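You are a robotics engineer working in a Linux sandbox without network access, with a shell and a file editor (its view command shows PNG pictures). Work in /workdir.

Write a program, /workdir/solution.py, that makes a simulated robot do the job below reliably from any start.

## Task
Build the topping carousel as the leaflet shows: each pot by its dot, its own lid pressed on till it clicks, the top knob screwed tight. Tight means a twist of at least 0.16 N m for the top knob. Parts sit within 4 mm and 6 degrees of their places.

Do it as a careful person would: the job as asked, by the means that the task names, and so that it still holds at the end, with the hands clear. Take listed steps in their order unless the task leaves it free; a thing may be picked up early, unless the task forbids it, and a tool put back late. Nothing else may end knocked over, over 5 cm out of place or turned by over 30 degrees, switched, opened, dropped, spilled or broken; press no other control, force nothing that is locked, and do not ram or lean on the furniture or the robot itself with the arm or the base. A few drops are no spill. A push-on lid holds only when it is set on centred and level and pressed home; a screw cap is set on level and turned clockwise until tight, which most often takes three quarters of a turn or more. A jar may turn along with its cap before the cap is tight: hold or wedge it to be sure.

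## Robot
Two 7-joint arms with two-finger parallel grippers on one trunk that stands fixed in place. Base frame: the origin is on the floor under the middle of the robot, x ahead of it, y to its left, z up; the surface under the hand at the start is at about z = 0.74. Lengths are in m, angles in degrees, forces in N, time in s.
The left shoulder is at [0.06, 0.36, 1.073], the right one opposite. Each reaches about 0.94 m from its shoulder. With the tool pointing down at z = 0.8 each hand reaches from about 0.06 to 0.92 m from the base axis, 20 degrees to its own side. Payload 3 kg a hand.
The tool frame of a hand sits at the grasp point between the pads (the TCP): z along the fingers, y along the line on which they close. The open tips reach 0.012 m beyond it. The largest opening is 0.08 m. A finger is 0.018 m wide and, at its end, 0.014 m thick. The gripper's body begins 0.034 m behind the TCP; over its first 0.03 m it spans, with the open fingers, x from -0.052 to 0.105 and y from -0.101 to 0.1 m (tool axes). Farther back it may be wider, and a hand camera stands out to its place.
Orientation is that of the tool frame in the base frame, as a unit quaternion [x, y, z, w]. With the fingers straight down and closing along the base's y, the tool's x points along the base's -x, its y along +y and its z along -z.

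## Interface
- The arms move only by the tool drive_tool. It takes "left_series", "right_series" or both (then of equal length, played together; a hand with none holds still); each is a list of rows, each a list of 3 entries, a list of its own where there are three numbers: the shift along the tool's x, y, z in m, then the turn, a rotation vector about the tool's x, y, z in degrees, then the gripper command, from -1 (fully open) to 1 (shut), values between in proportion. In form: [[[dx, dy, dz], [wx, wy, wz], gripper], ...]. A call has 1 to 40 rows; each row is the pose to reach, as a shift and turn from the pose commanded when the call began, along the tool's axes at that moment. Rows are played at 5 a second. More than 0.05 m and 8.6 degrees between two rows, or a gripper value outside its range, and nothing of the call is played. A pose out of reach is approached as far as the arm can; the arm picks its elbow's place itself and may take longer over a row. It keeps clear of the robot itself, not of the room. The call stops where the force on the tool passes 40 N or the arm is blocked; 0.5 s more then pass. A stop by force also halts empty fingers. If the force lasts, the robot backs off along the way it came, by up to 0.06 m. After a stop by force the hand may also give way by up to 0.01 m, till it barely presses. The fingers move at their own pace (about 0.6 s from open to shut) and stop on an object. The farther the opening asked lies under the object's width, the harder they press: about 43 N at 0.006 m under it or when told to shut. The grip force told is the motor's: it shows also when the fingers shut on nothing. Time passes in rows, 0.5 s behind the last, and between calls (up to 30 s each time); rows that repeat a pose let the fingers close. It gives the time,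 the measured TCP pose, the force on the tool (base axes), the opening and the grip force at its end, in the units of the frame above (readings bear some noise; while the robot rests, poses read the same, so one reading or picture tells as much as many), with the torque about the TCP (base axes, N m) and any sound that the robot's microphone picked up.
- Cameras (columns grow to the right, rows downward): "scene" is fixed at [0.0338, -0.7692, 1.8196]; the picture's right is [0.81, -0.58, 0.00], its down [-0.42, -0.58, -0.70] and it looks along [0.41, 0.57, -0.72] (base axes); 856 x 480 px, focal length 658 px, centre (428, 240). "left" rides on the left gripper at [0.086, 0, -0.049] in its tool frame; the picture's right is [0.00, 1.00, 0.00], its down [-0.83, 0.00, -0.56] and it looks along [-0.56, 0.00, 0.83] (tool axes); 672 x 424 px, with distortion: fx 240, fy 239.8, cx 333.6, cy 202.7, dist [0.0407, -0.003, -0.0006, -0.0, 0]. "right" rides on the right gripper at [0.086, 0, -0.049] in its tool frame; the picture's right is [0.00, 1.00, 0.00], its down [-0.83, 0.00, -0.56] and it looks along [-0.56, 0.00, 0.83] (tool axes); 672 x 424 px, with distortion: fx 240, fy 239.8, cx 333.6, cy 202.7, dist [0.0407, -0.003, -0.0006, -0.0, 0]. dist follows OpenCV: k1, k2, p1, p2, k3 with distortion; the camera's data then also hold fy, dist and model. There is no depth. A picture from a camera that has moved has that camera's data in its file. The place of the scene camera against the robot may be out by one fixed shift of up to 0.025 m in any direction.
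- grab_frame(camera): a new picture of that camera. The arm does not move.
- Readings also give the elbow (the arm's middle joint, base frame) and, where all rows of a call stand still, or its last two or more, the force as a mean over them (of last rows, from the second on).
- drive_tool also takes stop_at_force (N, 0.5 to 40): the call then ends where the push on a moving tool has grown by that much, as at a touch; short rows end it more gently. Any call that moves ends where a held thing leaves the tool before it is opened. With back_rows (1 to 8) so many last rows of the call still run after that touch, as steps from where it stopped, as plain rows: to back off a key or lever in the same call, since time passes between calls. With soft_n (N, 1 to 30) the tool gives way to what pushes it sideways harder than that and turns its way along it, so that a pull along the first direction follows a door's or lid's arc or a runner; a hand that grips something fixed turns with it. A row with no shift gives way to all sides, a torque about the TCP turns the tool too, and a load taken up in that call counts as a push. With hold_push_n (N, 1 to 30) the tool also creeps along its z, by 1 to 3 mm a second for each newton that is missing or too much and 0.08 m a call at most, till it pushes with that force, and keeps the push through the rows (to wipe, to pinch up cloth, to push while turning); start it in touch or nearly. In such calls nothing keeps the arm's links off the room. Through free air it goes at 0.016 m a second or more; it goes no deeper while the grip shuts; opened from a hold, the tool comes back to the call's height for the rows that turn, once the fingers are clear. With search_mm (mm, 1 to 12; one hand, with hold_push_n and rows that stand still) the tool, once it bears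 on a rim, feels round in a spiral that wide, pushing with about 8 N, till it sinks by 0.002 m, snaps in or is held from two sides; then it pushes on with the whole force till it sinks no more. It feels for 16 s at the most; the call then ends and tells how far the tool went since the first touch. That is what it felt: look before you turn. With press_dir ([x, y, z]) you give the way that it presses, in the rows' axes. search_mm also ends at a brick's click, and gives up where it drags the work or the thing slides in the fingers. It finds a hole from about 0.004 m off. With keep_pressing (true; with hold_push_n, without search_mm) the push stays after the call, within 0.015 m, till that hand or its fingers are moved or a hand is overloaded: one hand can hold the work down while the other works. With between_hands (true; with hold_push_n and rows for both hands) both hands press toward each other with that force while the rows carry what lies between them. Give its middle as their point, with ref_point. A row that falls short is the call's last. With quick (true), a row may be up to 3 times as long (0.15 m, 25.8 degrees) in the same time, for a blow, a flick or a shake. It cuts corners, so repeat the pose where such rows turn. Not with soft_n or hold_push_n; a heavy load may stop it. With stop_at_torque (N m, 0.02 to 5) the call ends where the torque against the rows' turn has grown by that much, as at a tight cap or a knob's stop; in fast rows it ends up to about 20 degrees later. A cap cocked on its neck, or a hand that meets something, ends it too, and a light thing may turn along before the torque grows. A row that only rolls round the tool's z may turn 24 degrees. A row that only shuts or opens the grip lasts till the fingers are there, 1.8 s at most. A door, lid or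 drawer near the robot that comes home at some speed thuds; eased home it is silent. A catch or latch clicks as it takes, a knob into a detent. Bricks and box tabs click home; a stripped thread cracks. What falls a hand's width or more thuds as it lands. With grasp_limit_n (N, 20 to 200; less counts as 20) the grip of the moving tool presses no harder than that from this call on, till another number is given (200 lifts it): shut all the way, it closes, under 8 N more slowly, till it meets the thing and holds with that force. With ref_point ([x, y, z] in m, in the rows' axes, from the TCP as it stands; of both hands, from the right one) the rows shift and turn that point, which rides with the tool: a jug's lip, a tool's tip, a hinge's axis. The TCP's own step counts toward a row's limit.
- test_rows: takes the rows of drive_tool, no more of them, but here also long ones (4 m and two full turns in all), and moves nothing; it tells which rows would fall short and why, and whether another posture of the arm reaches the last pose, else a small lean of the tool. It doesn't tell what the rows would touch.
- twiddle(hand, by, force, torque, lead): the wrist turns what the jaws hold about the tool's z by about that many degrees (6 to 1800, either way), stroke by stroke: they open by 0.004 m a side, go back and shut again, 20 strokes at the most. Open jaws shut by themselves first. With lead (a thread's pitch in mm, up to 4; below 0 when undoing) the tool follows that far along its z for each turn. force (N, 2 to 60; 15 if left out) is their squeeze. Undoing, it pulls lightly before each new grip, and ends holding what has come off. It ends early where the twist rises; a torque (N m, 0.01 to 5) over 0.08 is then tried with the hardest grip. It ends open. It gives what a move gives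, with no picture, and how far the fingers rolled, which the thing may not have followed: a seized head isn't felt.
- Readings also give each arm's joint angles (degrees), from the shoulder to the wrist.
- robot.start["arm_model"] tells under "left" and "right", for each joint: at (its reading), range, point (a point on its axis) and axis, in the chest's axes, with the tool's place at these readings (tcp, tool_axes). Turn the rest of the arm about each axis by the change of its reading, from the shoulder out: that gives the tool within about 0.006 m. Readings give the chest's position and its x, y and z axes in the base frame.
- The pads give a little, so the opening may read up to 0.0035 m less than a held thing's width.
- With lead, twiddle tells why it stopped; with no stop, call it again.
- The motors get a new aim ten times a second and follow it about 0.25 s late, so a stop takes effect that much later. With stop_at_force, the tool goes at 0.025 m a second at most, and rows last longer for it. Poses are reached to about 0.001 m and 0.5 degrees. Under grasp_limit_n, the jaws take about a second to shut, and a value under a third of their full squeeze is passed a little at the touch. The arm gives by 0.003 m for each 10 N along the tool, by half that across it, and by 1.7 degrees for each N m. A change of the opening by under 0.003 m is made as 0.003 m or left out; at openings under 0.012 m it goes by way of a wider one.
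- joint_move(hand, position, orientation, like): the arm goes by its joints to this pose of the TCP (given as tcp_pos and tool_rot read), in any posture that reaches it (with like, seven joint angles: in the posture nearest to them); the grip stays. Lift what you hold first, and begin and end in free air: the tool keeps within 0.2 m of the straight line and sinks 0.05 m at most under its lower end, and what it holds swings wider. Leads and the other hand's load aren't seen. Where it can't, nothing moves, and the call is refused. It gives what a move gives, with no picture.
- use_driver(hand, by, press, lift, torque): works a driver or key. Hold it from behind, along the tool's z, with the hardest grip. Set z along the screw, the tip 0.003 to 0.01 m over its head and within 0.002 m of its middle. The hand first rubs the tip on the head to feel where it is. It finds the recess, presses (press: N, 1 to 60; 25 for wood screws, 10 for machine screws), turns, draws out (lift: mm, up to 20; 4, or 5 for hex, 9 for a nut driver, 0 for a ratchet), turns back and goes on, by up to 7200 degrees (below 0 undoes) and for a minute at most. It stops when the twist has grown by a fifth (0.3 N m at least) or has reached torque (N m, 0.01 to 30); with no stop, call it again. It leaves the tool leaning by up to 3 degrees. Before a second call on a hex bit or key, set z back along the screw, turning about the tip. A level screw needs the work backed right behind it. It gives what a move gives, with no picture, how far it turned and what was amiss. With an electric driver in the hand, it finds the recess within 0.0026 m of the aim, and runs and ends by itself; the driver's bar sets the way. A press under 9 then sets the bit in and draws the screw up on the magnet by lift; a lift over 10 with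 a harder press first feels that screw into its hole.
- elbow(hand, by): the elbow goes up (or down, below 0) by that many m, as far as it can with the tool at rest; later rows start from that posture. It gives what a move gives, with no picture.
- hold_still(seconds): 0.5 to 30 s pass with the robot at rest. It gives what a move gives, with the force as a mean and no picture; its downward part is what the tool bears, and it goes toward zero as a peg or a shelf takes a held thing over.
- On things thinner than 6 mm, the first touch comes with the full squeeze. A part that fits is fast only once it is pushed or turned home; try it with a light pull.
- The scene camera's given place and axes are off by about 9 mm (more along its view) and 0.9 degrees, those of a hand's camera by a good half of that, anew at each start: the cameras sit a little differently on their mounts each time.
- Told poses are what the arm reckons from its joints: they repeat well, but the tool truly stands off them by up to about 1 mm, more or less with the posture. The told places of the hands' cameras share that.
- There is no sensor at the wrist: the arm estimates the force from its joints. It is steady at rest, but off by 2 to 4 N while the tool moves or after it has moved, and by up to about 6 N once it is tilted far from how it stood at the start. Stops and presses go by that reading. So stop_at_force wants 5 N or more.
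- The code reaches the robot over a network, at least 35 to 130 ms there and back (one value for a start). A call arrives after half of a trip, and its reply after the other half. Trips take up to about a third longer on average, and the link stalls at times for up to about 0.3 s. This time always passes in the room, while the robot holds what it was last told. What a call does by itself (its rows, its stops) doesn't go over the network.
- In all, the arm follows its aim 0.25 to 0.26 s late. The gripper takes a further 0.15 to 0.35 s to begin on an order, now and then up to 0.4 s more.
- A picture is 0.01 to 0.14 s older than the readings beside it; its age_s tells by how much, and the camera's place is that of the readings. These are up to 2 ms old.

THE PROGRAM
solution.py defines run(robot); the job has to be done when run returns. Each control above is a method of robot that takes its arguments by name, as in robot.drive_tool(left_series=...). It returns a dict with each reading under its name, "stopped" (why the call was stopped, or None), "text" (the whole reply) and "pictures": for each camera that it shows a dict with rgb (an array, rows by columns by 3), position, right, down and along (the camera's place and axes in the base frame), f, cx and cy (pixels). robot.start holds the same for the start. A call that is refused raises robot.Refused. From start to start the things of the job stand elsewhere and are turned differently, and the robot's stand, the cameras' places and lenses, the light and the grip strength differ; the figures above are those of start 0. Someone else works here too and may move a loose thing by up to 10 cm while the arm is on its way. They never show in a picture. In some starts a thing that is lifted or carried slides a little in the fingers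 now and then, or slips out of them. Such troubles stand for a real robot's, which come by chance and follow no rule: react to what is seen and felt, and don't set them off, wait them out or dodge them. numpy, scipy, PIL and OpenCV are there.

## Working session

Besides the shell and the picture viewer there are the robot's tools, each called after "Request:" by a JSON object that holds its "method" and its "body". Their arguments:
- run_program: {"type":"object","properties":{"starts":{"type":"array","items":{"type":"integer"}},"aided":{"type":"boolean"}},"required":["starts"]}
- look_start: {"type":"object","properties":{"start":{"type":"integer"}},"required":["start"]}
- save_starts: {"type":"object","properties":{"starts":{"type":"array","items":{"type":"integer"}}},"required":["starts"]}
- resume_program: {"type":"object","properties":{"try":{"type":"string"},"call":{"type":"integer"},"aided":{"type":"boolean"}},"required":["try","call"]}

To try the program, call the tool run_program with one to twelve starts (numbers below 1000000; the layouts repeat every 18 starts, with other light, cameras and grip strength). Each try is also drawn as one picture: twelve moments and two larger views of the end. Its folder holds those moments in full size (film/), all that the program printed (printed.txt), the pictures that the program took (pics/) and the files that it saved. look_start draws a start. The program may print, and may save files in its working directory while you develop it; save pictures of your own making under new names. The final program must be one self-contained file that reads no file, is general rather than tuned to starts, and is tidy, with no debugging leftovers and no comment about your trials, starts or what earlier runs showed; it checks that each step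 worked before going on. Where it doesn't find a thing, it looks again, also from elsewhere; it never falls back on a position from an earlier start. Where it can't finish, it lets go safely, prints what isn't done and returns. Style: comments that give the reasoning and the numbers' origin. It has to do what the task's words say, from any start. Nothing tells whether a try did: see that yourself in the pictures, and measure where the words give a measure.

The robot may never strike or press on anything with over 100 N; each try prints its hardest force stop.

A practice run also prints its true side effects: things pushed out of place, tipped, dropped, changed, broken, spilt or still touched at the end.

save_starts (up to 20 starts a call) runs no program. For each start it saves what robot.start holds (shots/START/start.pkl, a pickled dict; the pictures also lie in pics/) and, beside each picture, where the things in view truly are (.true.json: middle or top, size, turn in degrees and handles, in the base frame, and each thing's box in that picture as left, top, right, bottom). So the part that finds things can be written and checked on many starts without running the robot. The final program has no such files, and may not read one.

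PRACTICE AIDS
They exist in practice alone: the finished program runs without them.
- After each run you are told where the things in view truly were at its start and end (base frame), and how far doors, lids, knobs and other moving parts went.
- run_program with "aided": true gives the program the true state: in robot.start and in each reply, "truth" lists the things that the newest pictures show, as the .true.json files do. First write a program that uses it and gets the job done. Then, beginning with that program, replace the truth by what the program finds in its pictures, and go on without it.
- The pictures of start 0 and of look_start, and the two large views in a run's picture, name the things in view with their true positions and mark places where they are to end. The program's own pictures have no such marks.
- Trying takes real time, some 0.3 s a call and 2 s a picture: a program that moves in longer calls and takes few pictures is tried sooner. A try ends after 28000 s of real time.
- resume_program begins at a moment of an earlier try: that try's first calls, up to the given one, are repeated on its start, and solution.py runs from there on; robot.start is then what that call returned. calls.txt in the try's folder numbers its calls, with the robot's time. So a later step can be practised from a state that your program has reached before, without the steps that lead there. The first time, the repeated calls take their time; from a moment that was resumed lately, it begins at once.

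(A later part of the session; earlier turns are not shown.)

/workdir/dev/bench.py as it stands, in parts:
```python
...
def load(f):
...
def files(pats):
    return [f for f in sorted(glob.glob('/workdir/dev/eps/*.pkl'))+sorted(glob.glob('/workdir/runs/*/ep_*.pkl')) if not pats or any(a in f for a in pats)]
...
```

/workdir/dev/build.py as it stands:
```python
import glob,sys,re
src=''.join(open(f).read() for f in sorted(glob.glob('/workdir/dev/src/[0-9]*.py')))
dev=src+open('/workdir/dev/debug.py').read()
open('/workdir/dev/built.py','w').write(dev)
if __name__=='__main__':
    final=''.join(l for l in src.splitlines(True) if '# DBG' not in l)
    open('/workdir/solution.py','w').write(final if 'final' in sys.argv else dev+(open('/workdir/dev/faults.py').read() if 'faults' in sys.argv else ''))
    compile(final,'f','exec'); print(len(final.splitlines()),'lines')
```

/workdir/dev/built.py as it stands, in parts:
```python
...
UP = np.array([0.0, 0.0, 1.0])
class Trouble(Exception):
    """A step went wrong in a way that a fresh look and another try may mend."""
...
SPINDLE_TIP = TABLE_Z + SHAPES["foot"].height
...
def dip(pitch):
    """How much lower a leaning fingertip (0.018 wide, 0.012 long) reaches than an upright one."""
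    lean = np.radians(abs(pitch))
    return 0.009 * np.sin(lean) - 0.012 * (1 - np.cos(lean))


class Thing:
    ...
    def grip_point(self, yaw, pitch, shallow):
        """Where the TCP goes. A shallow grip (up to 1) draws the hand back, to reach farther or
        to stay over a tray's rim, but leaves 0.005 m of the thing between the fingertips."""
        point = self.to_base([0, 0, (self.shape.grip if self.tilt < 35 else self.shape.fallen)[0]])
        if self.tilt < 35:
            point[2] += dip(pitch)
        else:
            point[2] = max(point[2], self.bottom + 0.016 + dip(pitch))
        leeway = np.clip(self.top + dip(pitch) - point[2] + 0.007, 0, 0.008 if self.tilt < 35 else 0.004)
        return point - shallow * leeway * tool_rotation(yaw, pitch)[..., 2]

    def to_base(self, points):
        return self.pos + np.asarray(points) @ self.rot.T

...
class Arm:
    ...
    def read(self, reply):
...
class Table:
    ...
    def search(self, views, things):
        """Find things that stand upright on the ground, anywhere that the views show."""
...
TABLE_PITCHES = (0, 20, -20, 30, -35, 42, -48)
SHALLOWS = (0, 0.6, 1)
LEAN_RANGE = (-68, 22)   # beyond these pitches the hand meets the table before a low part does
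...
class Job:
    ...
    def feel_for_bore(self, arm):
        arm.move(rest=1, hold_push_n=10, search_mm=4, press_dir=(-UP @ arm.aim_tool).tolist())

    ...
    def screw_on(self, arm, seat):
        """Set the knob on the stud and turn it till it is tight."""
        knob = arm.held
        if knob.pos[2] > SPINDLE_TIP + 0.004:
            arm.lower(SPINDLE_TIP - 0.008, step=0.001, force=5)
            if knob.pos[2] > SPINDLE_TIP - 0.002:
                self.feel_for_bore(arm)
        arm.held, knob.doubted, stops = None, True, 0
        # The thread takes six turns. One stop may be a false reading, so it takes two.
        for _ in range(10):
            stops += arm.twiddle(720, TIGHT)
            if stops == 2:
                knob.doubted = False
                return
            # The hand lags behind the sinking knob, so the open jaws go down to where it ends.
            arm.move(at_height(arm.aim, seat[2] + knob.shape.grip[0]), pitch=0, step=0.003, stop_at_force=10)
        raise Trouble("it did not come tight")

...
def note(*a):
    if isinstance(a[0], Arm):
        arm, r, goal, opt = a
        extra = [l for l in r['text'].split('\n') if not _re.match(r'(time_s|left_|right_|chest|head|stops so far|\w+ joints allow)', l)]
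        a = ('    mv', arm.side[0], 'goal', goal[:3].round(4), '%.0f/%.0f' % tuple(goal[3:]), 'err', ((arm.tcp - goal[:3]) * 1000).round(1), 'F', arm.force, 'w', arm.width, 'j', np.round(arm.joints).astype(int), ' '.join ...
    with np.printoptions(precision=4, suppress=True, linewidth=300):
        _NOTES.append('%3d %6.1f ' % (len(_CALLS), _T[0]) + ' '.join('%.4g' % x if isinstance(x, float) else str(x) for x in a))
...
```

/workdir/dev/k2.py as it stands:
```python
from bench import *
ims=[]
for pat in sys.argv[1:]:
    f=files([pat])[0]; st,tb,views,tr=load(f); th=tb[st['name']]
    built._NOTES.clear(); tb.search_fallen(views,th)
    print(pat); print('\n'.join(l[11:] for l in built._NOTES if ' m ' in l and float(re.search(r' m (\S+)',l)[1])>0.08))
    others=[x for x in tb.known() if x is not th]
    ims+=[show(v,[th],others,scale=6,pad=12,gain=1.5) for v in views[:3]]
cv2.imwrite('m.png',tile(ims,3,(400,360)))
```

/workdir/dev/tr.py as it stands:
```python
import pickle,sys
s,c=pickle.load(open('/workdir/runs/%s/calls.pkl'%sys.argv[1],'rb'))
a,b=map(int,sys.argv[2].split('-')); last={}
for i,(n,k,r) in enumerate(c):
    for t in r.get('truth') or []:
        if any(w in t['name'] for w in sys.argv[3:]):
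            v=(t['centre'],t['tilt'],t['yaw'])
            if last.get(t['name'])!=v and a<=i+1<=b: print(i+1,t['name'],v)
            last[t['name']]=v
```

Request:
{"method": "run_program", "body": {"starts": [50,51,52,53,54,55], "aided": true}}

```text
start 50: the program ran to its end; ended at 1015 s after 371 calls; force stops 0; side effects: none; picture: runs/038_start50/film.png
truly, at the start (base frame, m): marble foot middle [0.613, 0.236, 0.829], turned 166.0 degrees; bearing ring middle [0.572, 0.791, 0.746], turned -99.0 degrees; turntable middle [0.606, 0.508, 0.764], turned -90.0 degrees; salsa pot middle [0.603, -0.044, 0.765], turned -90.0 degrees; sour cream pot middle [0.752, 0.032, 0.765], turned -86.0 degrees; guacamole pot middle [0.521, 0.038, 0.765], turned -90.0 degrees; cheese dip pot middle [0.685, -0.044, 0.765], turned -90.0 degrees; pickled onion pot middle [0.603, 0.038, 0.765], turned -90.0 degrees; sweet corn pot middle [0.521, -0.044, 0.765], turned -90.0 degrees; spacer column middle [0.403, 0.654, 0.77], turned -84.0 degrees; bottle tier middle [0.773, 0.49, 0.759], turned -90.0 degrees; red sauce bottle middle [0.876, 0.216, 0.785], turned -106.0 degrees; green sauce bottle middle [0.849, 0.013, 0.785], turned 129.0 degrees; red lid middle [0.51, -0.216, 0.751], turned 78.0 degrees; white lid middle [0.603, -0.126, 0.751], turned -90.0 degrees; green lid middle [0.761, -0.318, 0.747], turned 31.0 degrees
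truly, at the end (base frame, m): marble foot middle [0.613, 0.236, 0.829], turned 166.0 degrees; turntable middle [0.614, 0.236, 0.796], turned -94.0 degrees; salsa pot middle [0.608, 0.15, 0.802], turned -93.0 degrees; sour cream pot middle [0.685, 0.188, 0.802], turned -106.0 degrees; guacamole pot middle [0.691, 0.275, 0.802], turned -94.0 degrees; cheese dip pot middle [0.619, 0.322, 0.802], turned -62.0 degrees; pickled onion pot middle [0.542, 0.284, 0.802], turned -93.0 degrees; sweet corn pot middle [0.535, 0.199, 0.802], turned -33.0 degrees; spacer column middle [0.614, 0.236, 0.846], turned -84.0 degrees; bottle tier middle [0.614, 0.236, 0.89], turned -97.0 degrees; red sauce bottle middle [0.619, 0.289, 0.925], turned 124.0 degrees; green sauce bottle middle [0.607, 0.181, 0.925], turned 178.0 degrees; red lid middle [0.608, 0.15, 0.82], turned 108.0 degrees; white lid middle [0.685, 0.188, 0.82], turned -87.0 degrees; green lid middle [0.691, 0.275, 0.82], turned 32.0 degrees; orange lid middle [0.619, 0.322, 0.82], turned -39.0 degrees
ring: a pose was out of reach
The carousel is built.

start 51: the program ran to its end; ended at 961 s after 348 calls; force stops 0; side effects: none; picture: runs/038_start51/film.png
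truly, at the start (base frame, m): marble foot middle [0.667, 0.175, 0.829], turned -95.0 degrees; bearing ring middle [0.815, 0.575, 0.75], turned -95.0 degrees; turntable middle [0.644, 0.45, 0.764], turned -95.0 degrees; salsa pot middle [0.653, -0.094, 0.765], turned -90.0 degrees; sour cream pot middle [0.805, -0.016, 0.765], turned -5.0 degrees; guacamole pot middle [0.571, -0.012, 0.765], turned -90.0 degrees; cheese dip pot middle [0.735, -0.094, 0.765], turned -90.0 degrees; pickled onion pot middle [0.653, -0.012, 0.765], turned -90.0 degrees; sweet corn pot middle [0.571, -0.094, 0.765], turned -90.0 degrees; spacer column middle [0.609, 0.744, 0.77], turned -32.0 degrees; bottle tier middle [0.809, 0.417, 0.759], turned -95.0 degrees; red sauce bottle middle [0.827, 0.107, 0.785], turned 145.0 degrees; green sauce bottle middle [0.43, -0.04, 0.785], turned -117.0 degrees; red lid middle [0.393, -0.18, 0.747], turned -145.0 degrees; white lid middle [0.653, -0.176, 0.751], turned -90.0 degrees; green lid middle [0.734, -0.267, 0.751], turned -87.0 degrees
truly, at the end (base frame, m): turntable middle [0.667, 0.175, 0.796], turned -104.0 degrees; sour cream pot middle [0.731, 0.115, 0.802], turned -1.0 degrees; guacamole pot middle [0.751, 0.199, 0.802], turned -97.0 degrees; pickled onion pot middle [0.605, 0.234, 0.802], turned -96.0 degrees; sweet corn pot middle [0.585, 0.15, 0.802], turned -49.0 degrees; bottle tier middle [0.667, 0.174, 0.89], turned -103.0 degrees; red sauce bottle middle [0.678, 0.228, 0.925], turned 145.0 degrees; green sauce bottle middle [0.654, 0.121, 0.925], turned -88.0 degrees; red lid middle [0.646, 0.09, 0.82], turned -104.0 degrees; white lid middle [0.731, 0.115, 0.82], turned -10.0 degrees; green lid middle [0.751, 0.199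, 0.82], turned -57.0 degrees; orange lid middle [0.687, 0.259, 0.82], turned -52.0 degrees; purple lid middle [0.605, 0.234, 0.82], turned -53.0 degrees; yellow lid middle [0.585, 0.15, 0.82], turned -125.0 degrees; top knob middle [0.667, 0.175, 0.921], turned 107.0 degrees
yellow lid: something has been moved
The carousel is built.

start 52: the program ran to its end; ended at 1055 s after 426 calls; force stops 0; side effects: none; picture: runs/038_start52/film.png
truly, at the start (base frame, m): marble foot middle [0.6, 0.233, 0.829], turned -4.0 degrees; bearing ring middle [0.778, 0.66, 0.75], turned -28.0 degrees; turntable middle [0.606, 0.508, 0.764], turned -90.0 degrees; salsa pot middle [0.603, -0.044, 0.765], turned -90.0 degrees; sour cream pot middle [0.685, 0.038, 0.765], turned -90.0 degrees; guacamole pot middle [0.404, 0.064, 0.761], turned 96.0 degrees; cheese dip pot middle [0.685, -0.044, 0.765], turned -90.0 degrees; pickled onion pot middle [0.611, 0.03, 0.765], turned 84.0 degrees; sweet corn pot middle [0.521, -0.044, 0.765], turned -90.0 degrees; bottle tier middle [0.773, 0.49, 0.759], turned -90.0 degrees; red sauce bottle middle [0.748, 0.146, 0.785], turned 89.0 degrees; green sauce bottle middle [0.902, 0.099, 0.785], turned -31.0 degrees; red lid middle [0.516, -0.335, 0.747], turned 36.0 degrees; white lid middle [0.603, -0.126, 0.751], turned -90.0 degrees; green lid middle [0.639, -0.317, 0.747], turned 29.0 degrees; orange lid middle [0.521, -0.126, 0.751], turned -90.0 degrees
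truly, at the end (base frame, m): marble foot middle [0.6, 0.233, 0.829], turned -4.0 degrees; turntable middle [0.6, 0.234, 0.796], turned -91.0 degrees; salsa pot middle [0.599, 0.148, 0.802], turned -93.0 degrees; sour cream pot middle [0.673, 0.19, 0.802], turned -93.0 degrees; cheese dip pot middle [0.6, 0.32, 0.802], turned -63.0 degrees; pickled onion pot middle [0.525, 0.277, 0.802], turned 7.0 degrees; spacer column middle [0.599, 0.233, 0.846], turned 34.0 degrees; bottle tier middle [0.6, 0.233, 0.891], turned -87.0 degrees; red sauce bottle middle [0.4, 0.14, 0.785], turned 89.0 degrees; green sauce bottle middle [0.902, 0.099, 0.785], turned -31.0 degrees; red lid middle [0.599, 0.148, 0.82], turned 37.0 degrees; white lid middle [0.673, 0.19, 0.82], turned -88.0 degrees; green lid middle [0.674, 0.276, 0.82], turned 30.0 degrees; orange lid middle [0.6, 0.32, 0.82], turned -78.0 degrees; purple lid middle [0.525, 0.277, 0.82], turned -90.0 degrees; yellow lid middle [0.525, 0.191, 0.82], turned 161.0 degrees
knob: the grip shut on nothing
knob: no hand could get at it
knob: no hand could get at it
knob: no hand could get at it
knob: no hand could get at it
knob: no hand could get at it
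knob: no hand could get at it
knob: no hand could get at it
knob: no hand could get at it
knob: no hand could get at it
Not done: knob, green bottle, red bottle

start 53: the program ran to its end; ended at 976 s after 353 calls; force stops 0; side effects: none; picture: runs/038_start53/film.png
truly, at the start (base frame, m): marble foot middle [0.67, 0.288, 0.829], turned -76.0 degrees; bearing ring middle [0.816, 0.698, 0.75], turned -90.0 degrees; turntable middle [0.656, 0.558, 0.764], turned -90.0 degrees; salsa pot middle [0.653, 0.006, 0.765], turned -90.0 degrees; sour cream pot middle [0.735, 0.088, 0.765], turned -90.0 degrees; guacamole pot middle [0.571, 0.088, 0.765], turned -90.0 degrees; cheese dip pot middle [0.735, 0.006, 0.765], turned -90.0 degrees; pickled onion pot middle [0.653, 0.088, 0.765], turned -90.0 degrees; sweet corn pot middle [0.571, 0.006, 0.765], turned -90.0 degrees; spacer column middle [0.485, 0.477, 0.77], turned 123.0 degrees; bottle tier middle [0.823, 0.54, 0.759], turned -90.0 degrees; red sauce bottle middle [0.876, 0.171, 0.785], turned 123.0 degrees; green sauce bottle middle [0.604, -0.29, 0.785], turned 55.0 degrees; red lid middle [0.456, -0.224, 0.747], turned -27.0 degrees; white lid middle [0.653, -0.076, 0.751], turned -90.0 degrees; green lid middle [0.896, -0.204, 0.747], turned 71.0 degrees
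truly, at the end (base frame, m): turntable middle [0.67, 0.288, 0.796], turned -94.0 degrees; salsa pot middle [0.663, 0.202, 0.802], turned -95.0 degrees; sour cream pot middle [0.741, 0.239, 0.802], turned -96.0 degrees; guacamole pot middle [0.748, 0.325, 0.802], turned -94.0 degrees; cheese dip pot middle [0.677, 0.374, 0.802], turned -65.0 degrees; pickled onion pot middle [0.598, 0.337, 0.802], turned -95.0 degrees; sweet corn pot middle [0.593, 0.251, 0.802], turned -94.0 degrees; spacer column middle [0.671, 0.288, 0.846], turned 122.0 degrees; bottle tier middle [0.671, 0.288, 0.89], turned -94.0 degrees; red sauce bottle middle [0.674, 0.343, 0.925], turned 14.0 degrees; green sauce bottle middle [0.666, 0.234, 0.925], turned 145.0 degrees; red lid middle [0.663, 0.202, 0.82], turned 23.0 degrees; white lid middle [0.741, 0.239, 0.82], turned -89.0 degrees; green lid middle [0.748, 0.325, 0.82], turned 132.0 degrees; orange lid middle [0.677, 0.374, 0.82], turned -40.0 degrees; purple lid middle [0.598, 0.337, 0.82], turned -92.0 degrees
ring: something has been moved
The carousel is built.

start 54: the program ran to its end; ended at 954 s after 345 calls; force stops 0; side effects: none; picture: runs/038_start54/film.png
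truly, at the start (base frame, m): marble foot middle [0.622, 0.129, 0.829], turned 70.0 degrees; bearing ring middle [0.766, 0.548, 0.75], turned -90.0 degrees; turntable middle [0.606, 0.408, 0.764], turned -90.0 degrees; salsa pot middle [0.603, -0.144, 0.765], turned -90.0 degrees; sour cream pot middle [0.747, -0.064, 0.765], turned 23.0 degrees; guacamole pot middle [0.521, -0.062, 0.765], turned -90.0 degrees; cheese dip pot middle [0.685, -0.144, 0.765], turned -90.0 degrees; pickled onion pot middle [0.602, -0.049, 0.765], turned 31.0 degrees; sweet corn pot middle [0.521, -0.144, 0.765], turned -90.0 degrees; spacer column middle [0.406, 0.632, 0.77], turned -39.0 degrees; bottle tier middle [0.773, 0.39, 0.759], turned -90.0 degrees; red sauce bottle middle [0.833, 0.039, 0.785], turned -138.0 degrees; green sauce bottle middle [0.934, -0.163, 0.785], turned -77.0 degrees; red lid middle [0.589, -0.446, 0.747], turned -128.0 degrees; white lid middle [0.603, -0.226, 0.751], turned -90.0 degrees; green lid middle [0.738, -0.401, 0.747], turned -67.0 degrees
truly, at the end (base frame, m): marble foot middle [0.622, 0.129, 0.829], turned 70.0 degrees; turntable middle [0.622, 0.13, 0.796], turned -93.0 degrees; sour cream pot middle [0.695, 0.083, 0.802], turned 21.0 degrees; guacamole pot middle [0.7, 0.168, 0.802], turned -92.0 degrees; pickled onion pot middle [0.55, 0.177, 0.802], turned 111.0 degrees; sweet corn pot middle [0.545, 0.091, 0.802], turned -33.0 degrees; bottle tier middle [0.622, 0.129, 0.89], turned -92.0 degrees; red sauce bottle middle [0.625, 0.183, 0.925], turned -157.0 degrees; green sauce bottle middle [0.62, 0.074, 0.925], turned -7.0 degrees; red lid middle [0.618, 0.044, 0.82], turned -128.0 degrees; white lid middle [0.695, 0.083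, 0.82], turned -90.0 degrees; green lid middle [0.7, 0.168, 0.82], turned -4.0 degrees; orange lid middle [0.627, 0.216, 0.82], turned -38.0 degrees; purple lid middle [0.55, 0.177, 0.82], turned -89.0 degrees; yellow lid middle [0.545, 0.091, 0.82], turned -112.0 degrees; top knob middle [0.622, 0.129, 0.921], turned -83.0 degrees
The carousel is built.

start 55: the program ran to its end; ended at 1007 s after 372 calls; force stops 0; side effects: none; picture: runs/038_start55/film.png
truly, at the start (base frame, m): marble foot middle [0.68, 0.301, 0.829], turned -93.0 degrees; bearing ring middle [0.658, 0.799, 0.746], turned 100.0 degrees; turntable middle [0.656, 0.558, 0.764], turned -90.0 degrees; salsa pot middle [0.653, 0.006, 0.765], turned -90.0 degrees; sour cream pot middle [0.735, 0.088, 0.765], turned -90.0 degrees; guacamole pot middle [0.571, 0.088, 0.765], turned -90.0 degrees; cheese dip pot middle [0.735, 0.006, 0.765], turned -90.0 degrees; pickled onion pot middle [0.642, 0.089, 0.765], turned -168.0 degrees; sweet corn pot middle [0.571, 0.006, 0.765], turned -90.0 degrees; spacer column middle [0.842, 0.796, 0.77], turned 137.0 degrees; bottle tier middle [0.823, 0.54, 0.759], turned -90.0 degrees; red sauce bottle middle [0.805, 0.065, 0.789], turned 134.0 degrees; green sauce bottle middle [0.618, -0.256, 0.785], turned 40.0 degrees; red lid middle [0.571, -0.158, 0.751], turned -90.0 degrees; white lid middle [0.653, -0.076, 0.751], turned -90.0 degrees; green lid middle [0.794, -0.251, 0.747], turned 154.0 degrees
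truly, at the end (base frame, m): turntable middle [0.68, 0.301, 0.796], turned -90.0 degrees; sour cream pot middle [0.757, 0.259, 0.802], turned -34.0 degrees; guacamole pot middle [0.756, 0.345, 0.802], turned -92.0 degrees; pickled onion pot middle [0.606, 0.344, 0.802], turned -174.0 degrees; sweet corn pot middle [0.606, 0.258, 0.802], turned -93.0 degrees; bottle tier middle [0.68, 0.301, 0.89], turned -90.0 degrees; red sauce bottle middle [0.68, 0.355, 0.925], turned 43.0 degrees; green sauce bottle middle [0.679, 0.246, 0.925], turned 99.0 degrees; white lid middle [0.757, 0.259, 0.82], turned -90.0 degrees; green lid middle [0.756, 0.345, 0.82], turned 154.0 degrees; orange lid middle [0.68, 0.387, 0.82], turned -139.0 degrees; purple lid middle [0.606, 0.344, 0.82], turned -91.0 degrees; yellow lid middle [0.606, 0.258, 0.82], turned -8.0 degrees; top knob middle [0.68, 0.301, 0.921], turned 102.0 degrees
The carousel is built.
```

```bash
cd /workdir; awk '/===== tier/{f=1} f' runs/038_start52/notes.txt | grep -v "trial\|route" | cut -c1-260 | head -60; python3 dev/tr.py 038_start52 300-430 knob | tail -20
```

```text
284  659.3 ===== tier advance
284  659.3 grip tier (0.0, 'left', -30.0, 0.0, 0.0, -30.7)
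285  663.8     mv l goal [0.772  0.491  0.8475] -30/0 err [-0.5 -0.2 -2. ] F [ 0.  -0.3 -0.1] w 0.0407 j [-11  46   0  82   0  51 -40]  
286  663.8 confirm tier [0.7723 0.4913 0.744 ] [0.3 0.3 0. ] yaw 90.1 tilt 0.0 e 0.84 c 0.86
287  666.9     mv l goal [0.7723 0.4913 0.796 ] -30/-0 err [-0.4 -0.6 -1.5] F [-0.5  0.5 -0.3] w 0.0407 j [-11  52   0  81   0  47 -40] stop_at_f=7 
288  666.9 confirm tier [0.7723 0.4913 0.7439] [ 0.  -0.  -0.1] yaw 90.0 tilt 0.0 e 0.73 c 0.88
289  668.9     mv l goal [0.7723 0.4913 0.7725] -30/-0 err [-0.6 -0.6 -1.2] F [ 0.9 -0.1 -0.3] w 0.0407 j [-11  54   0  80   0  46 -40] stop_at_f=7 
290  670.8     mv l goal [0.7722 0.4912 0.7723] -30/-0 err [-0.5 -0.5 -0.9] F [0.4 0.  0.2] w 0.0253 j [-11  54   0  80   0  46 -40]  
291  676.2     mv l goal [0.5988 0.2338 0.9714] -31/0 err [-0.1  0.1 -1. ] F [-0.7 -1.3 -0.5] w 0.0253 j [  8   8   5 124  -1  48 -17]  
292  676.2 in hand tier [-0.3 -0.2  0.1] lean -0.5 e 0.58
292  676.2 confirm turntable [0.5994 0.2343 0.776 ] [ 0.3  0.5 -0. ] yaw 89.2 tilt 0.0 e 0.62 c 0.92
292  676.2 dots 4.6 0 4.6
293  678.0     mv l goal [0.5995 0.2344 0.9543] -31/0 err [ 0.4 -0.4 -0.9] F [ 0.2 -0.1 -0.2] w 0.0253 j [  8  10   5 125  -1  45 -17] stop_at_f=7 
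294  682.4     mv l goal [0.5995 0.2343 0.9263] -31/0 err [-0.  -0.3 -0.6] F [ 0.4 -0.4 -0.1] w 0.0253 j [  8  12   5 126  -2  42 -17] stop_at_f=6 
295  684.0     mv l goal [0.5995 0.2343 0.9083] -31/0 err [ 0.2 -0.4 -0.4] F [ 0.  -0.2 -0.3] w 0.0253 j [  8  14   5 126  -2  39 -16] stop_at_f=14 
296  685.6     mv l goal [0.5995 0.2342 0.9013] -31/0 err [ 0.3 -0.4  1.6] F [-1.  -0.3  4.1] w 0.0253 j [  8  15   5 126  -2  39 -16] stop_at_f=6 
297  687.6     mv l goal [0.5996 0.2341 0.9016] -31/0 err [ 0.3 -0.3 -0.1] F [-0.2 -0.8  1.5] w 0.0414 j [  8  15   5 126  -2  38 -16]  
298  689.1     mv l goal [0.5996 0.2341 0.9765] -31/0 err [-0.5 -0.7 -0.8] F [ 0.6  0.4 -0.7] w 0.0414 j [  8   8   6 124  -1  48 -17]  
299  689.1 confirm turntable [0.5995 0.2342 0.776 ] [ 0.1 -0.1 -0. ] yaw 89.1 tilt 0.0 e 0.56 c 0.88
299  689.1 dots 2.6 0 2.6
299  689.1 confirm tier [0.6    0.2336 0.8754] [ 0.4 -0.5 -0.6] yaw 89.3 tilt 0.0 e 0.69 c 0.87
299  689.1 SEATED tier [ 0.4 -0.5 -0.6] tilt 0.0 turn -0.2
299  689.1 ===== knob advance
299  689.1 grip knob None
299  689.1 grip knob (0.7, 'left', 30.0, 20.0, 0.0, 30.0)
299  689.1 grip knob (6.0, 'left', -90.0, 0.0, 0.0, -90.0)
299  689.1 grip knob (1.52, 'left', -10.0, 20.0, 0.0, -120.0)
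300  695.2     mv l goal [0.7602 0.7604 0.8334] -10/20 err [ 1.3 -0.3 -0.9] F [0.2 1.  1.2] w 0.0475 j [-32  58   0  68  20  41 -55]  
301  695.2 confirm knob [0.7589 0.7605 0.7404] [-1.2  0.1  0.4] yaw 0.0 tilt 0.0 e 0.62 c 0.91
302  698.0     mv l goal [0.7589 0.7605 0.7904] -10/20 err [ 1.6 -0.7 -1.2] F [-0.5  0.4  2. ] w 0.0475 j [-32  63   1  66  20  38 -56] stop_at_f=7 
303  698.0 confirm knob [0.7582 0.7608 0.7405] [-0.7  0.3  0.1] yaw 0.0 tilt 0.0 e 0.49 c 0.91
304  700.4     mv l goal [0.7582 0.7608 0.7588] -10/20 err [ 1.1 -0.6 -0.9] F [-2.  -0.5  1.4] w 0.0475 j [-32  67   2  63  20  37 -57] stop_at_f=7 
305  702.3     mv l goal [0.7584 0.7607 0.7587] -10/20 err [ 0.8 -0.4 -0.8] F [-1.9  0.3  1.6] w 0.0309 j [-32  67   2  63  20  37 -57]  
306  711.3     mv l goal [0.38   0.5    0.7715] -120/20 err [0.7 0.2 0.1] F [ 2.1 -0.7 -2.3] w 0.0309 j [ -56   18   26  152    4   29 -153]  
307  714.3     mv l goal [0.38   0.5    0.7555] -120/20 err [0.7 0.8 2.3] F [ 1.1 -0.9 -0.3] w 0.0309 j [ -55   21   25  152    2   27 -152] stop_at_f=6 stopped in row 11 (left hand): touch
308  715.9     mv l goal [0.38   0.5    0.7578] -120/20 err [-0.  -0.4  0.3] F [ 0.8 -0.7 -0.1] w 0.0469 j [ -55   21   25  152    2   27 -152]  
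309  717.3     mv l goal [0.38   0.4999 0.8329] -120/20 err [ 0.3 -0.  -0.4] F [ 0.7 -0.8 -0.6] w 0.0469 j [ -59    5   31  154   12   39 -158]  
310  717.3 confirm knob [0.38   0.4999 0.7409] [-1.3 -1.8  0.9] yaw -109.8 tilt 0.0 e 0.59 c 0.91
310  717.3 ===== knob advance
310  717.3 grip knob (6.01, 'left', -90.0, 0.0, 0.0, -90.0)
311  720.6     mv l goal [0.38   0.4999 0.8319] -90/0 err [-0.3  0.1 -0.4] F [0.2 0.3 0.7] w 0.0469 j [ -55    0   32  165   -1   15 -113]  
312  720.6 confirm knob [0.3795 0.4994 0.7407] [-0.5 -0.5 -0.2] yaw -109.8 tilt 0.0 e 0.55 c 0.91
313  723.3     mv l goal [0.3795 0.4994 0.7913] -90/0 err [ 0.   0.1 -0.1] F [1.1 1.4 0.4] w 0.0469 j [-48  11  18 163 -26   8 -95] stop_at_f=7 
314  723.3 confirm knob [0.3797 0.4996 0.7407] [0.2 0.2 0. ] yaw -109.8 tilt 0.0 e 0.56 c 0.84
315  725.6     mv l goal [0.3797 0.4996 0.7567] -90/0 err [-0.3  0.2  0.2] F [ 0.4 -1.2  0.4] w 0.0469 j [-36  19   4 160 -36   2 -86] stop_at_f=7 
316  727.4     mv l goal [0.3796 0.4996 0.7567] -90/0 err [-0.2  0.1  0.2] F [ 0.7 -1.1  0.2] w 0.0309 j [-36  19   4 160 -36   2 -86]  
317  733.3     mv l goal [0.5999 0.2338 0.9602] -90/0 err [ 0.4 -0.3  0.1] F [ 0.1 -0.5 -0.1] w 0.0309 j [-28  12  42 124 -11  47 -69]  
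318  733.3 in hand knob [ 1.2 -0.  -1.2] lean 1.4 e 0.44
318  733.3 confirm turntable [0.5993 0.2343 0.776 ] [-0.3  0.1 -0. ] yaw 89.2 tilt 0.0 e 0.49 c 0.69
318  733.3 dots 0 0 0
318  733.3 confirm tier [0.6    0.2338 0.8753] [ 0.2  0.  -0.7] yaw 89.2 tilt 0.0 e 0.69 c 0.87
319  735.1     mv l goal [0.5999 0.2351 0.9444] -90/0 err [ 0.1  0.4 -0.2] F [ 1.4 -0.5 -1.5] w 0.0309 j [-28  14  41 125 -13  45 -68] stop_at_f=7 
320  738.1     mv l goal [0.6    0.2351 0.9284] -90/0 err [ 0.3 -0.2  6. ] F [ 0.1 -1.5 -1.3] w 0.0309 j [-27  15  41 125 -14  44 -67] stop_at_f=5 stopped in row 12 (left hand): touch
321  760.4 twiddle [0.6002 0.2364 0.9332] 0 150 the grip shut on nothing None [-0.01, -0.05, -0.01] : 2|stopped: the grip shut on nothing
321  760.4 TROUBLE knob the grip shut on nothing
322  761.6     mv l goal [0.6002 0.2364 0.9332] -60/-0 err [0. 0. 0.] F [ 0.8 -0.5  0.3] w 0.016 j [-20  14  34 125 -11  44 -39]  
323  762.8     mv l goal [0.6002 0.2364 0.96  ] -60/-0 err [ 0.1 -0.4  0.6] F [ 0.4 -2.1  1. ] w 0.016 j [-21  11  34 124  -8  47 -41]  
323  762.8 ===== knob find
323  762.8 find knob
324  764.0     mv l goal [0.6002 0.2363 0.9715] -60/-0 err [-0.1  0.1  0.5] F [ 0.8 -0.6  0.1] w 0.016 j [-21  10  34 124  -7  48 -42]  
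```

View /workdir/runs/038_start52/film.png

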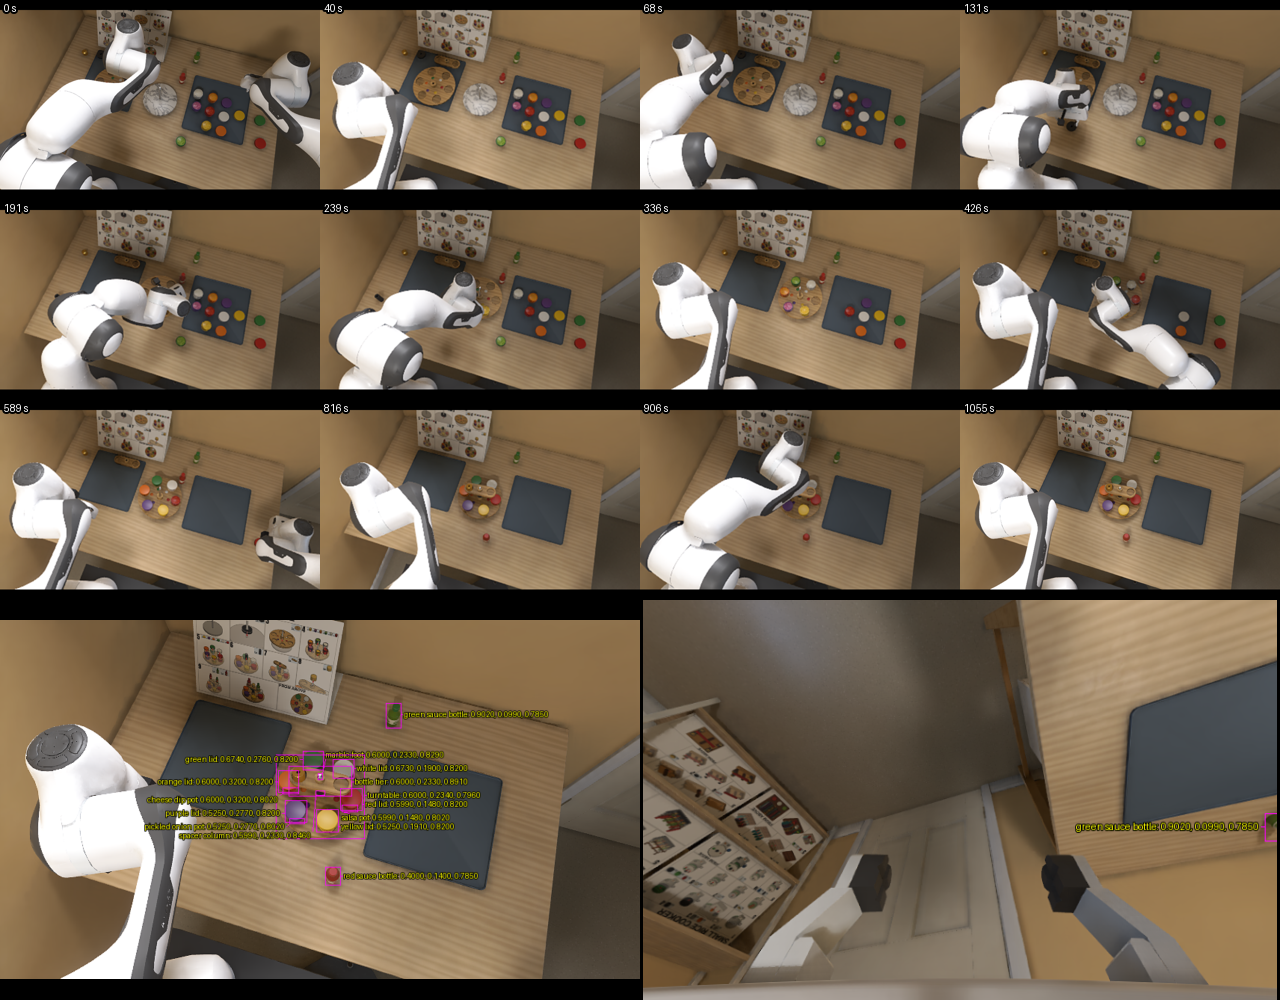

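```bash
cd /workdir; cat > dev/kn.py <<'EOF'
import glob,re,sys
for f in sorted(glob.glob('/workdir/runs/0[2-9]*/notes.txt')):
    L=open(f).read().split('\n')
    for i,l in enumerate(L):
        if 'in hand knob' in l:
            j=next((k for k in range(i,min(i+12,len(L))) if 'stop_at_f=5' in L[k]),None)
            if j is None: continue
            m=re.search(r'goal \[(.*?)\] (\S+) err \[(.*?)\]',L[j]); g=list(map(float,m[1].split())); e=list(map(float,m[3].split()))
            nxt=L[j+1]; felt='search_mm' in nxt
            tw=[x for x in L[j:j+14] if 'twiddle' in x]
            zs=[re.search(r'\[(.*?)\]',x)[1].split()[2] for x in tw]
            fe=re.search(r'err \[(.*?)\]',nxt)[1] if felt else ''
            print(f[14:25],l.split('knob')[1][:36].ljust(36),'tcp %.1f under %.1f'%(g[2]*1000+e[2],911+e[2]),'touch' in L[j],'FELT' if felt else '',fe,zs[:2],'NOTHING' if any('nothing' in x for x in tw) else '')
EOF
python3 dev/kn.py
```

```text
021_start0/  [ 1.2  0.1 -0.8] lean 0.6 e 0.43    tcp 931.4 under 914.6 True   ['0.9296', '0.9285'] 
021_start1/  [ 1.4 -0.3 -1.4] lean 0.9 e 0.50    tcp 932.1 under 914.4 True   ['0.9299', '0.9268'] 
021_start13  [ 0.4 -0.4 -0.5] lean 1.4 e 0.58    tcp 931.3 under 914.8 True   ['0.9285', '0.9258'] 
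021_start3/  [ 1.4 -0.  -1.7] lean 1.3 e 0.42    tcp 931.7 under 914.1 True   ['0.9281', '0.9247'] 
021_start7/  [ 0.8  0.3 -1.4] lean 1.4 e 0.53    tcp 932.2 under 914.9 True   ['0.9303', '0.9272'] 
021_start8/  [ 1.1  0.4 -0.2] lean 0.2 e 0.51    tcp 931.9 under 915.5 True   ['0.9292', '0.9261'] 
023_start0/  [ 0.7  0.7 -0.6] lean 1.4 e 0.46    tcp 931.3 under 914.7 True   ['0.93', '0.9278'] 
023_start2/  [ 1.  -0.4 -0.6] lean 0.4 e 0.55    tcp 929.8 under 915.0 True   ['0.9276', '0.9253'] 
023_start4/  [ 1.4  0.4 -0.9] lean 1.6 e 0.49    tcp 931.3 under 914.4 True   ['0.9286', '0.9272'] 
023_start6/  [ 0.9  0.2 -1.1] lean 1.1 e 0.53    tcp 934.5 under 917.6 True FELT -0.7 -0.2 -2.9 ['0.9291', '0.9274'] 
024_start10  [ 2.2  0.2 -1.2] lean 0.1 e 0.47    tcp 934.7 under 917.2 True FELT -0.8 -0.6 -3.  ['0.9295', '0.9289'] 
024_start10  [ -0.5   0.5 -14.7] lean 0.4 e 0.46 tcp 945.1 under 914.3 True   ['0.943', '0.9413'] NOTHING
024_start10  [-0.2  0.3 -5. ] lean 0.7 e 0.50    tcp 934.8 under 914.2 True   ['0.9324', '0.9297'] 
024_start12  [ 0.8  0.1 -0.1] lean 0.8 e 0.46    tcp 931.8 under 915.3 True   ['0.9288', '0.9264'] 
024_start12  [ 2.2  0.1 -2.3] lean -0.6 e 0.49   tcp 933.2 under 914.7 True   ['0.9298', '0.9277'] 
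024_start15  [ 2.  -0.5 -1.8] lean 0.8 e 0.42    tcp 932.0 under 914.1 True   ['0.9294', '0.9276'] 
024_start15  [ 0.2 -0.2 -1.6] lean 0.1 e 0.47    tcp 931.9 under 914.8 True   ['0.9302', '0.9291'] 
027_start18  [ 0.7  0.5 -0.4] lean -0.4 e 0.51   tcp 931.1 under 914.6 True   ['0.9283', '0.9252'] 
027_start20  [ 1.  -0.1 -1.3] lean 1.2 e 0.47    tcp 930.9 under 914.5 True   ['0.9285', '0.9257'] 
027_start21  [ 1.9  0.8 -2. ] lean 0.4 e 0.52    tcp 931.4 under 914.4 True   ['0.9272', '0.9239'] 
027_start22  [ 1.2  0.5 -0.8] lean 0.1 e 0.59    tcp 930.6 under 914.9 True   ['0.9274', '0.9254'] 
027_start23  [ 1.2  0.8 -1. ] lean -1.2 e 0.51   tcp 931.7 under 914.7 True   ['0.9288', '0.9257'] 
028_start19  [ 0.5 -0.3 -0.3] lean 0.2 e 0.54    tcp 932.7 under 915.9 True   ['0.9305', '0.9296'] 
028_start24  [ 1.7  0.2 -1.1] lean -1.4 e 0.40   tcp 932.2 under 914.4 True   ['0.9291', '0.9287'] 
028_start25  [ 0.7  0.4 -0.8] lean 0.8 e 0.49    tcp 933.9 under 917.3 True FELT -0.1 -0.1 -3.  ['0.9288', '0.9267'] 
028_start26  [ 2.2  0.  -3.9] lean 0.5 e 0.43    tcp 934.1 under 913.7 False   ['0.9293', '0.9271'] 
028_start27  [ 1.3  0.  -0.6] lean 0.4 e 0.51    tcp 930.7 under 915.2 True   ['0.9274', '0.9246'] 
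028_start28  [ 1.5  0.4 -0.5] lean -0.7 e 0.44   tcp 932.2 under 915.2 True   ['0.93', '0.9285'] 
029_start29  [ 2.8  0.3 -1.6] lean -0.1 e 0.45   tcp 930.8 under 913.1 True   ['0.9342', '0.9344'] NOTHING
029_start30  [ 1.4 -0.2 -1.1] lean 1.1 e 0.51    tcp 930.6 under 914.7 True   ['0.9278', '0.9265'] 
029_start31  [ 0.9 -0.  -0.9] lean 0.1 e 0.49    tcp 930.9 under 913.8 True   ['0.9293', '0.9266'] 
029_start32  [ 0.2  0.3 -0.3] lean 1.0 e 0.44    tcp 930.9 under 914.6 True   ['0.9282', '0.9258'] 
029_start33  [ 0.8 -0.1 -0.4] lean 0.3 e 0.45    tcp 930.7 under 914.9 True   ['0.9281', '0.9257'] 
029_start34  [ 0.6  0.4 -0.5] lean -1.1 e 0.57   tcp 933.1 under 916.3 True   ['0.9319', '0.9308'] 
030_start37  [ 1.8  0.3 -1.1] lean 0.1 e 0.54    tcp 931.5 under 914.9 True   ['0.9296', '0.9189'] 
030_start38  [-0.8  0.2 -0.2] lean 0.6 e 0.56    tcp 934.5 under 918.0 True FELT -0.6  1.2 -3.4 ['0.9289', '0.9181'] 
031_start39  [ 0.8  1.  -1.1] lean 0.7 e 0.55    tcp 930.7 under 914.6 True   ['0.9277', '0.9193'] 
031_start40  [ 1.2  0.3 -0.8] lean -0.0 e 0.55   tcp 931.2 under 915.1 True   ['0.9289', '0.919'] 
031_start41  [ 0.9 -0.1 -0.2] lean -0.7 e 0.50   tcp 934.9 under 918.6 True FELT -0.4 -0.7 -3.2 ['0.9303', '0.9189'] 
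031_start42  [ 1.9  0.  -1.4] lean -0.9 e 0.53   tcp 932.3 under 914.5 True   ['0.9304', '0.9183'] 
031_start43  [ 1.6 -0.1 -1.6] lean 0.9 e 0.52    tcp 936.1 under 918.2 True FELT -0.1  0.7 -3.4 ['0.9339', '0.9207'] 
031_start44  [ 0.2  0.  -1. ] lean 0.5 e 0.48    tcp 930.7 under 914.0 True   ['0.9293', '0.9181'] 
032_start45  [ 2.  -0.  -0.5] lean -0.9 e 0.52   tcp 932.3 under 915.5 True   ['0.9306', '0.9189'] 
032_start48  [ 1.3  0.1 -1.7] lean 1.6 e 0.46    tcp 930.9 under 914.3 True   ['0.9319', '0.9202'] 
033_start47  [ 2.  -0.1 -1.4] lean 0.8 e 0.49    tcp 933.6 under 917.1 True FELT -0.9 -0.6 -2.8 ['0.9281', '0.9202'] 
033_start48  [ 0.8  0.1 -0.4] lean -0.4 e 0.53   tcp 930.9 under 915.5 True   ['0.9279', '0.9205'] 
037_start47  [ 1.4 -0.  -0.1] lean -2.4 e 0.48   tcp 934.1 under 918.0 True FELT  1.3  1.  -2.9 ['0.9291', '0.92'] 
037_start49  [ 0.6 -0.2  0.1] lean -1.5 e 0.48   tcp 931.7 under 915.6 True   ['0.9301', '0.9188'] 
038_start50  [ 1.   0.4 -0.2] lean -0.6 e 0.50   tcp 931.7 under 915.8 True   ['0.9288', '0.9177'] 
038_start51  [ 1.4  0.5 -0.2] lean -0.3 e 0.49   tcp 931.1 under 914.9 True   ['0.9289', '0.9195'] 
038_start52  [ 1.2 -0.  -1.2] lean 1.4 e 0.44    tcp 934.4 under 917.0 True   ['0.9332'] NOTHING
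038_start53  [ 1.7  0.3 -1.7] lean 0.3 e 0.52    tcp 933.6 under 916.3 True   ['0.9314', '0.9188'] 
038_start54  [ 2.3 -0.4 -0.8] lean -0.3 e 0.49   tcp 934.6 under 917.5 True FELT -0.8 -0.4 -3.3 ['0.9298', '0.9195'] 
038_start55  [0.6 0.2 0.2] lean -2.1 e 0.52      tcp 931.4 under 915.8 True   ['0.9298', '0.9202'] 
```

```bash
cd /workdir; grep -n "fallen knob\|stand up\|grip knob" runs/038_start52/notes.txt | tail -12 | cut -c1-200; ls runs/038_start52/ep*; cat dev/g4.py; cd dev; python3 k2.py 038_start52/ep_330 2>&1 | tail -3
```

```text
701:299  689.1 grip knob (1.52, 'left', -10.0, 20.0, 0.0, -120.0)
716:310  717.3 grip knob (6.01, 'left', -90.0, 0.0, 0.0, -90.0)
767:330  777.8 fallen knob [0.5959 0.2884 0.9079] [-0.2107 -0.1317 -0.9686] tilt 166 m 0.181
822:352  832.1 fallen knob [0.5959 0.2887 0.9075] [-0.1922 -0.1519 -0.9695] tilt 166 m 0.177
858:361  859.1 fallen knob [0.5959 0.2886 0.9076] [-0.19   -0.146  -0.9709] tilt 166 m 0.173
894:370  884.7 fallen knob [0.5958 0.2886 0.9073] [-0.2039 -0.153  -0.967 ] tilt 165 m 0.185
930:379  910.4 fallen knob [0.5955 0.2887 0.9075] [-0.198  -0.1593 -0.9672] tilt 165 m 0.167
966:388  936.2 fallen knob [0.5956 0.2887 0.9078] [-0.1951 -0.1528 -0.9688] tilt 166 m 0.174
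1002:397  961.8 fallen knob [0.5956 0.2887 0.9076] [-0.1966 -0.152  -0.9686] tilt 166 m 0.175
1038:406  987.9 fallen knob [0.5955 0.2888 0.9078] [-0.1951 -0.1601 -0.9676] tilt 165 m 0.171
1074:415 1014.5 fallen knob [0.5957 0.2888 0.9078] [-0.1977 -0.1441 -0.9696] tilt 166 m 0.177
1110:424 1041.5 fallen knob [0.5959 0.2887 0.9075] [-0.2042 -0.1543 -0.9667] tilt 165 m 0.160
runs/038_start52/ep_330.pkl
runs/038_start52/ep_352.pkl
runs/038_start52/ep_361.pkl
runs/038_start52/ep_370.pkl
runs/038_start52/ep_379.pkl
runs/038_start52/ep_388.pkl
runs/038_start52/ep_397.pkl
runs/038_start52/ep_406.pkl
runs/038_start52/ep_415.pkl
runs/038_start52/ep_424.pkl
from bench import *
import bench
for pat in sys.argv[1:]:
    f=files([pat])[0]; st,tb,views,tr=load(f); th=tb[st['name']]; th.pos,th.rot=st['old']
    R=Replay(os.path.dirname(f)); job=Job(R); job.table=tb
    yaws=np.arange(-230.,231,10)
    print(pat,th.pos,th.rot[:,2],tb['foot'].pos)
    for arm in job.arms:
        for pitch in (42,30,22,10,-5,-20,-32,-45):
            for sh in (0,1):
                c=job.taking(th,arm,yaws,pitch,sh); ok=np.isfinite(c)
                if ok.any(): print('  ',arm.side,pitch,sh,dict(zip(yaws[ok].astype(int).tolist(),c[ok].round(0).astype(int).tolist())))
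  trial knob [0.5929 0.2865 0.8941] tilt 166 e 0.68 c 0.94 m 0.181 True
  trial knob [0.5929 0.2864 0.8942] tilt 166 e 0.67 c 0.94 m 0.179 True
fallen knob [0.5959 0.2884 0.9079] [-0.2107 -0.1317 -0.9686] tilt 166 m 0.181
```

```bash
cd /workdir/dev; python3 g4.py 038_start52/ep_330 2>&1 | cut -c1-250 | tail -20; cat > /tmp/q.py <<'EOF'
import sys; sys.path.insert(0,'/workdir/dev')
from bench import *
f=files(['038_start52/ep_330'])[0]; st,tb,views,tr=load(f); th=tb[st['name']]; th.pos,th.rot=st['old']
print(th.top, th.bottom, [th.grip_point(0.,p,s) for p in (10,-20) for s in (0,1)])
EOF
python3 /tmp/q.py
```

```text
038_start52/ep_330 [0.5959 0.2884 0.9079] [-0.2107 -0.1317 -0.9686] [0.5993 0.2341 0.74  ]
0.9115955008894454 0.8781991541481171 [array([0.5925, 0.2863, 0.8956]), array([0.5918, 0.2863, 0.8995]), array([0.5925, 0.2863, 0.8966]), array([0.5939, 0.2863, 0.9003])]
```

View /workdir/dev/m.png

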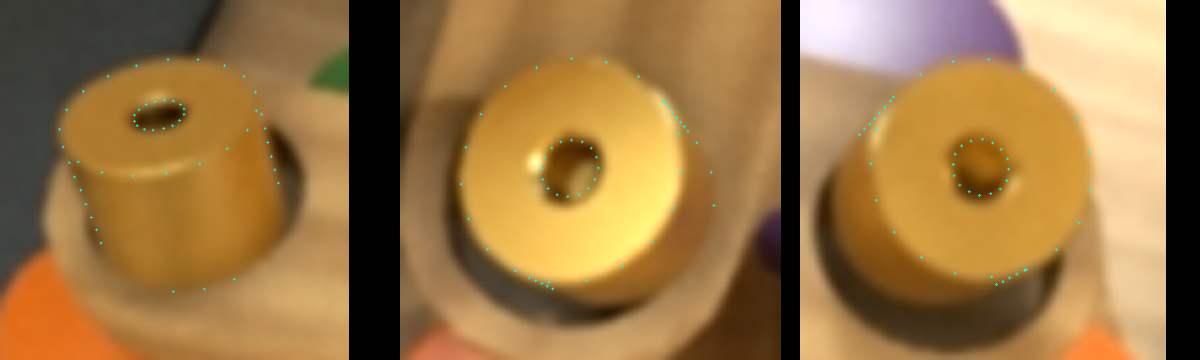

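```bash
cd /workdir; cat > /tmp/e1.py <<'EOF'
import sys,re; sys.path.insert(0,'/workdir/dev'); from sub import sub
sub(2, '''        to stay over a tray's rim, but leaves 0.005 m of the thing between the fingertips."""''',
'''        to stay over a rim, but leaves 0.005 m of the thing's axis between the fingertips."""''')
sub(2, '''        leeway = np.clip(self.top + dip(pitch) - point[2] + 0.007, 0, 0.008 if self.tilt < 35 else 0.004)
''', '''        crest = max(self.pos[2], self.to_base(self.shape.height * UP)[2])
        leeway = np.clip(crest + dip(pitch) - point[2] + 0.007, 0, 0.012)
''')
sub(6, "SHALLOWS = (0, 0.6, 1)", "SHALLOWS = (0, 0.4, 0.7, 1)")
sub(6, '''            if knob.pos[2] > SPINDLE_TIP - 0.002:
                self.feel_for_bore(arm)
''', '''            # In its bore it sits only 0.003 m lower than on the tip, so the hand always feels round.
            self.feel_for_bore(arm)
            note("KNOB at %.1f" % (knob.pos[2] * 1000))  # DBG
            if knob.pos[2] > SPINDLE_TIP - 0.002:
                raise Trouble("it did not go onto the stud")
''')
EOF
python3 /tmp/e1.py; python3 dev/build.py; cd dev;  python3 g4.py 038_start52/ep_330 2>&1 | cut -c1-250 | tail -20
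```

```text
1961 lines
038_start52/ep_330 [0.5959 0.2884 0.9079] [-0.2107 -0.1317 -0.9686] [0.5993 0.2341 0.74  ]
   left 30 1 {-210: 9, -150: 6, -140: 6, -130: 6, -120: 6, -110: 6, -100: 6, -90: 6, -80: 6, -70: 6, -60: 6, -50: 6, -40: 6, -30: 6, -20: 7, -10: 7, 50: 9}
   left 22 1 {-210: 9, -140: 6, -130: 6, -120: 6, -110: 6, -100: 6, -90: 6, -80: 6, -70: 6, -60: 6, -50: 6, -40: 6, -30: 6, -20: 6, -10: 7, 40: 7, 50: 7, 60: 8, 70: 9}
   left 10 1 {-210: 8, -200: 8, -140: 5, -130: 5, -120: 5, -110: 5, -100: 5, -90: 5, -80: 5, -70: 5, -60: 5, -50: 5, -40: 5, -30: 5, -20: 5, 40: 5, 50: 5, 60: 5, 70: 6, 80: 7}
   left -5 1 {-200: 7, -140: 5, -130: 5, -120: 5, -110: 5, -100: 5, -90: 5, -80: 5, -70: 5, -60: 5, -50: 5, -40: 5, -30: 5, -20: 6, 40: 5, 50: 5, 60: 5, 70: 5, 80: 5, 90: 6, 100: 7}
   left -20 1 {-190: 8, -140: 6, -130: 6, -120: 6, -110: 6, -100: 6, -90: 6, -80: 6, -70: 6, -60: 6, -50: 6, -40: 6, -30: 6, 40: 6, 50: 6, 60: 6, 70: 6, 80: 6, 90: 6, 100: 7, 110: 7, 120: 8}
   left -32 1 {-190: 8, -130: 6, -120: 6, -50: 6, -40: 6, 30: 6, 40: 6, 50: 6, 60: 6, 70: 6, 80: 6, 90: 6, 100: 6, 110: 6, 120: 7, 130: 7, 140: 7}
   right 30 1 {-10: 8, 50: 6, 60: 6}
   right 22 1 {40: 6, 50: 6, 60: 6, 70: 6, 80: 6, 90: 6, 100: 7, 110: 8}
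   right -20 1 {220: 6, 230: 7}
   right -32 1 {170: 8, 230: 7}
```

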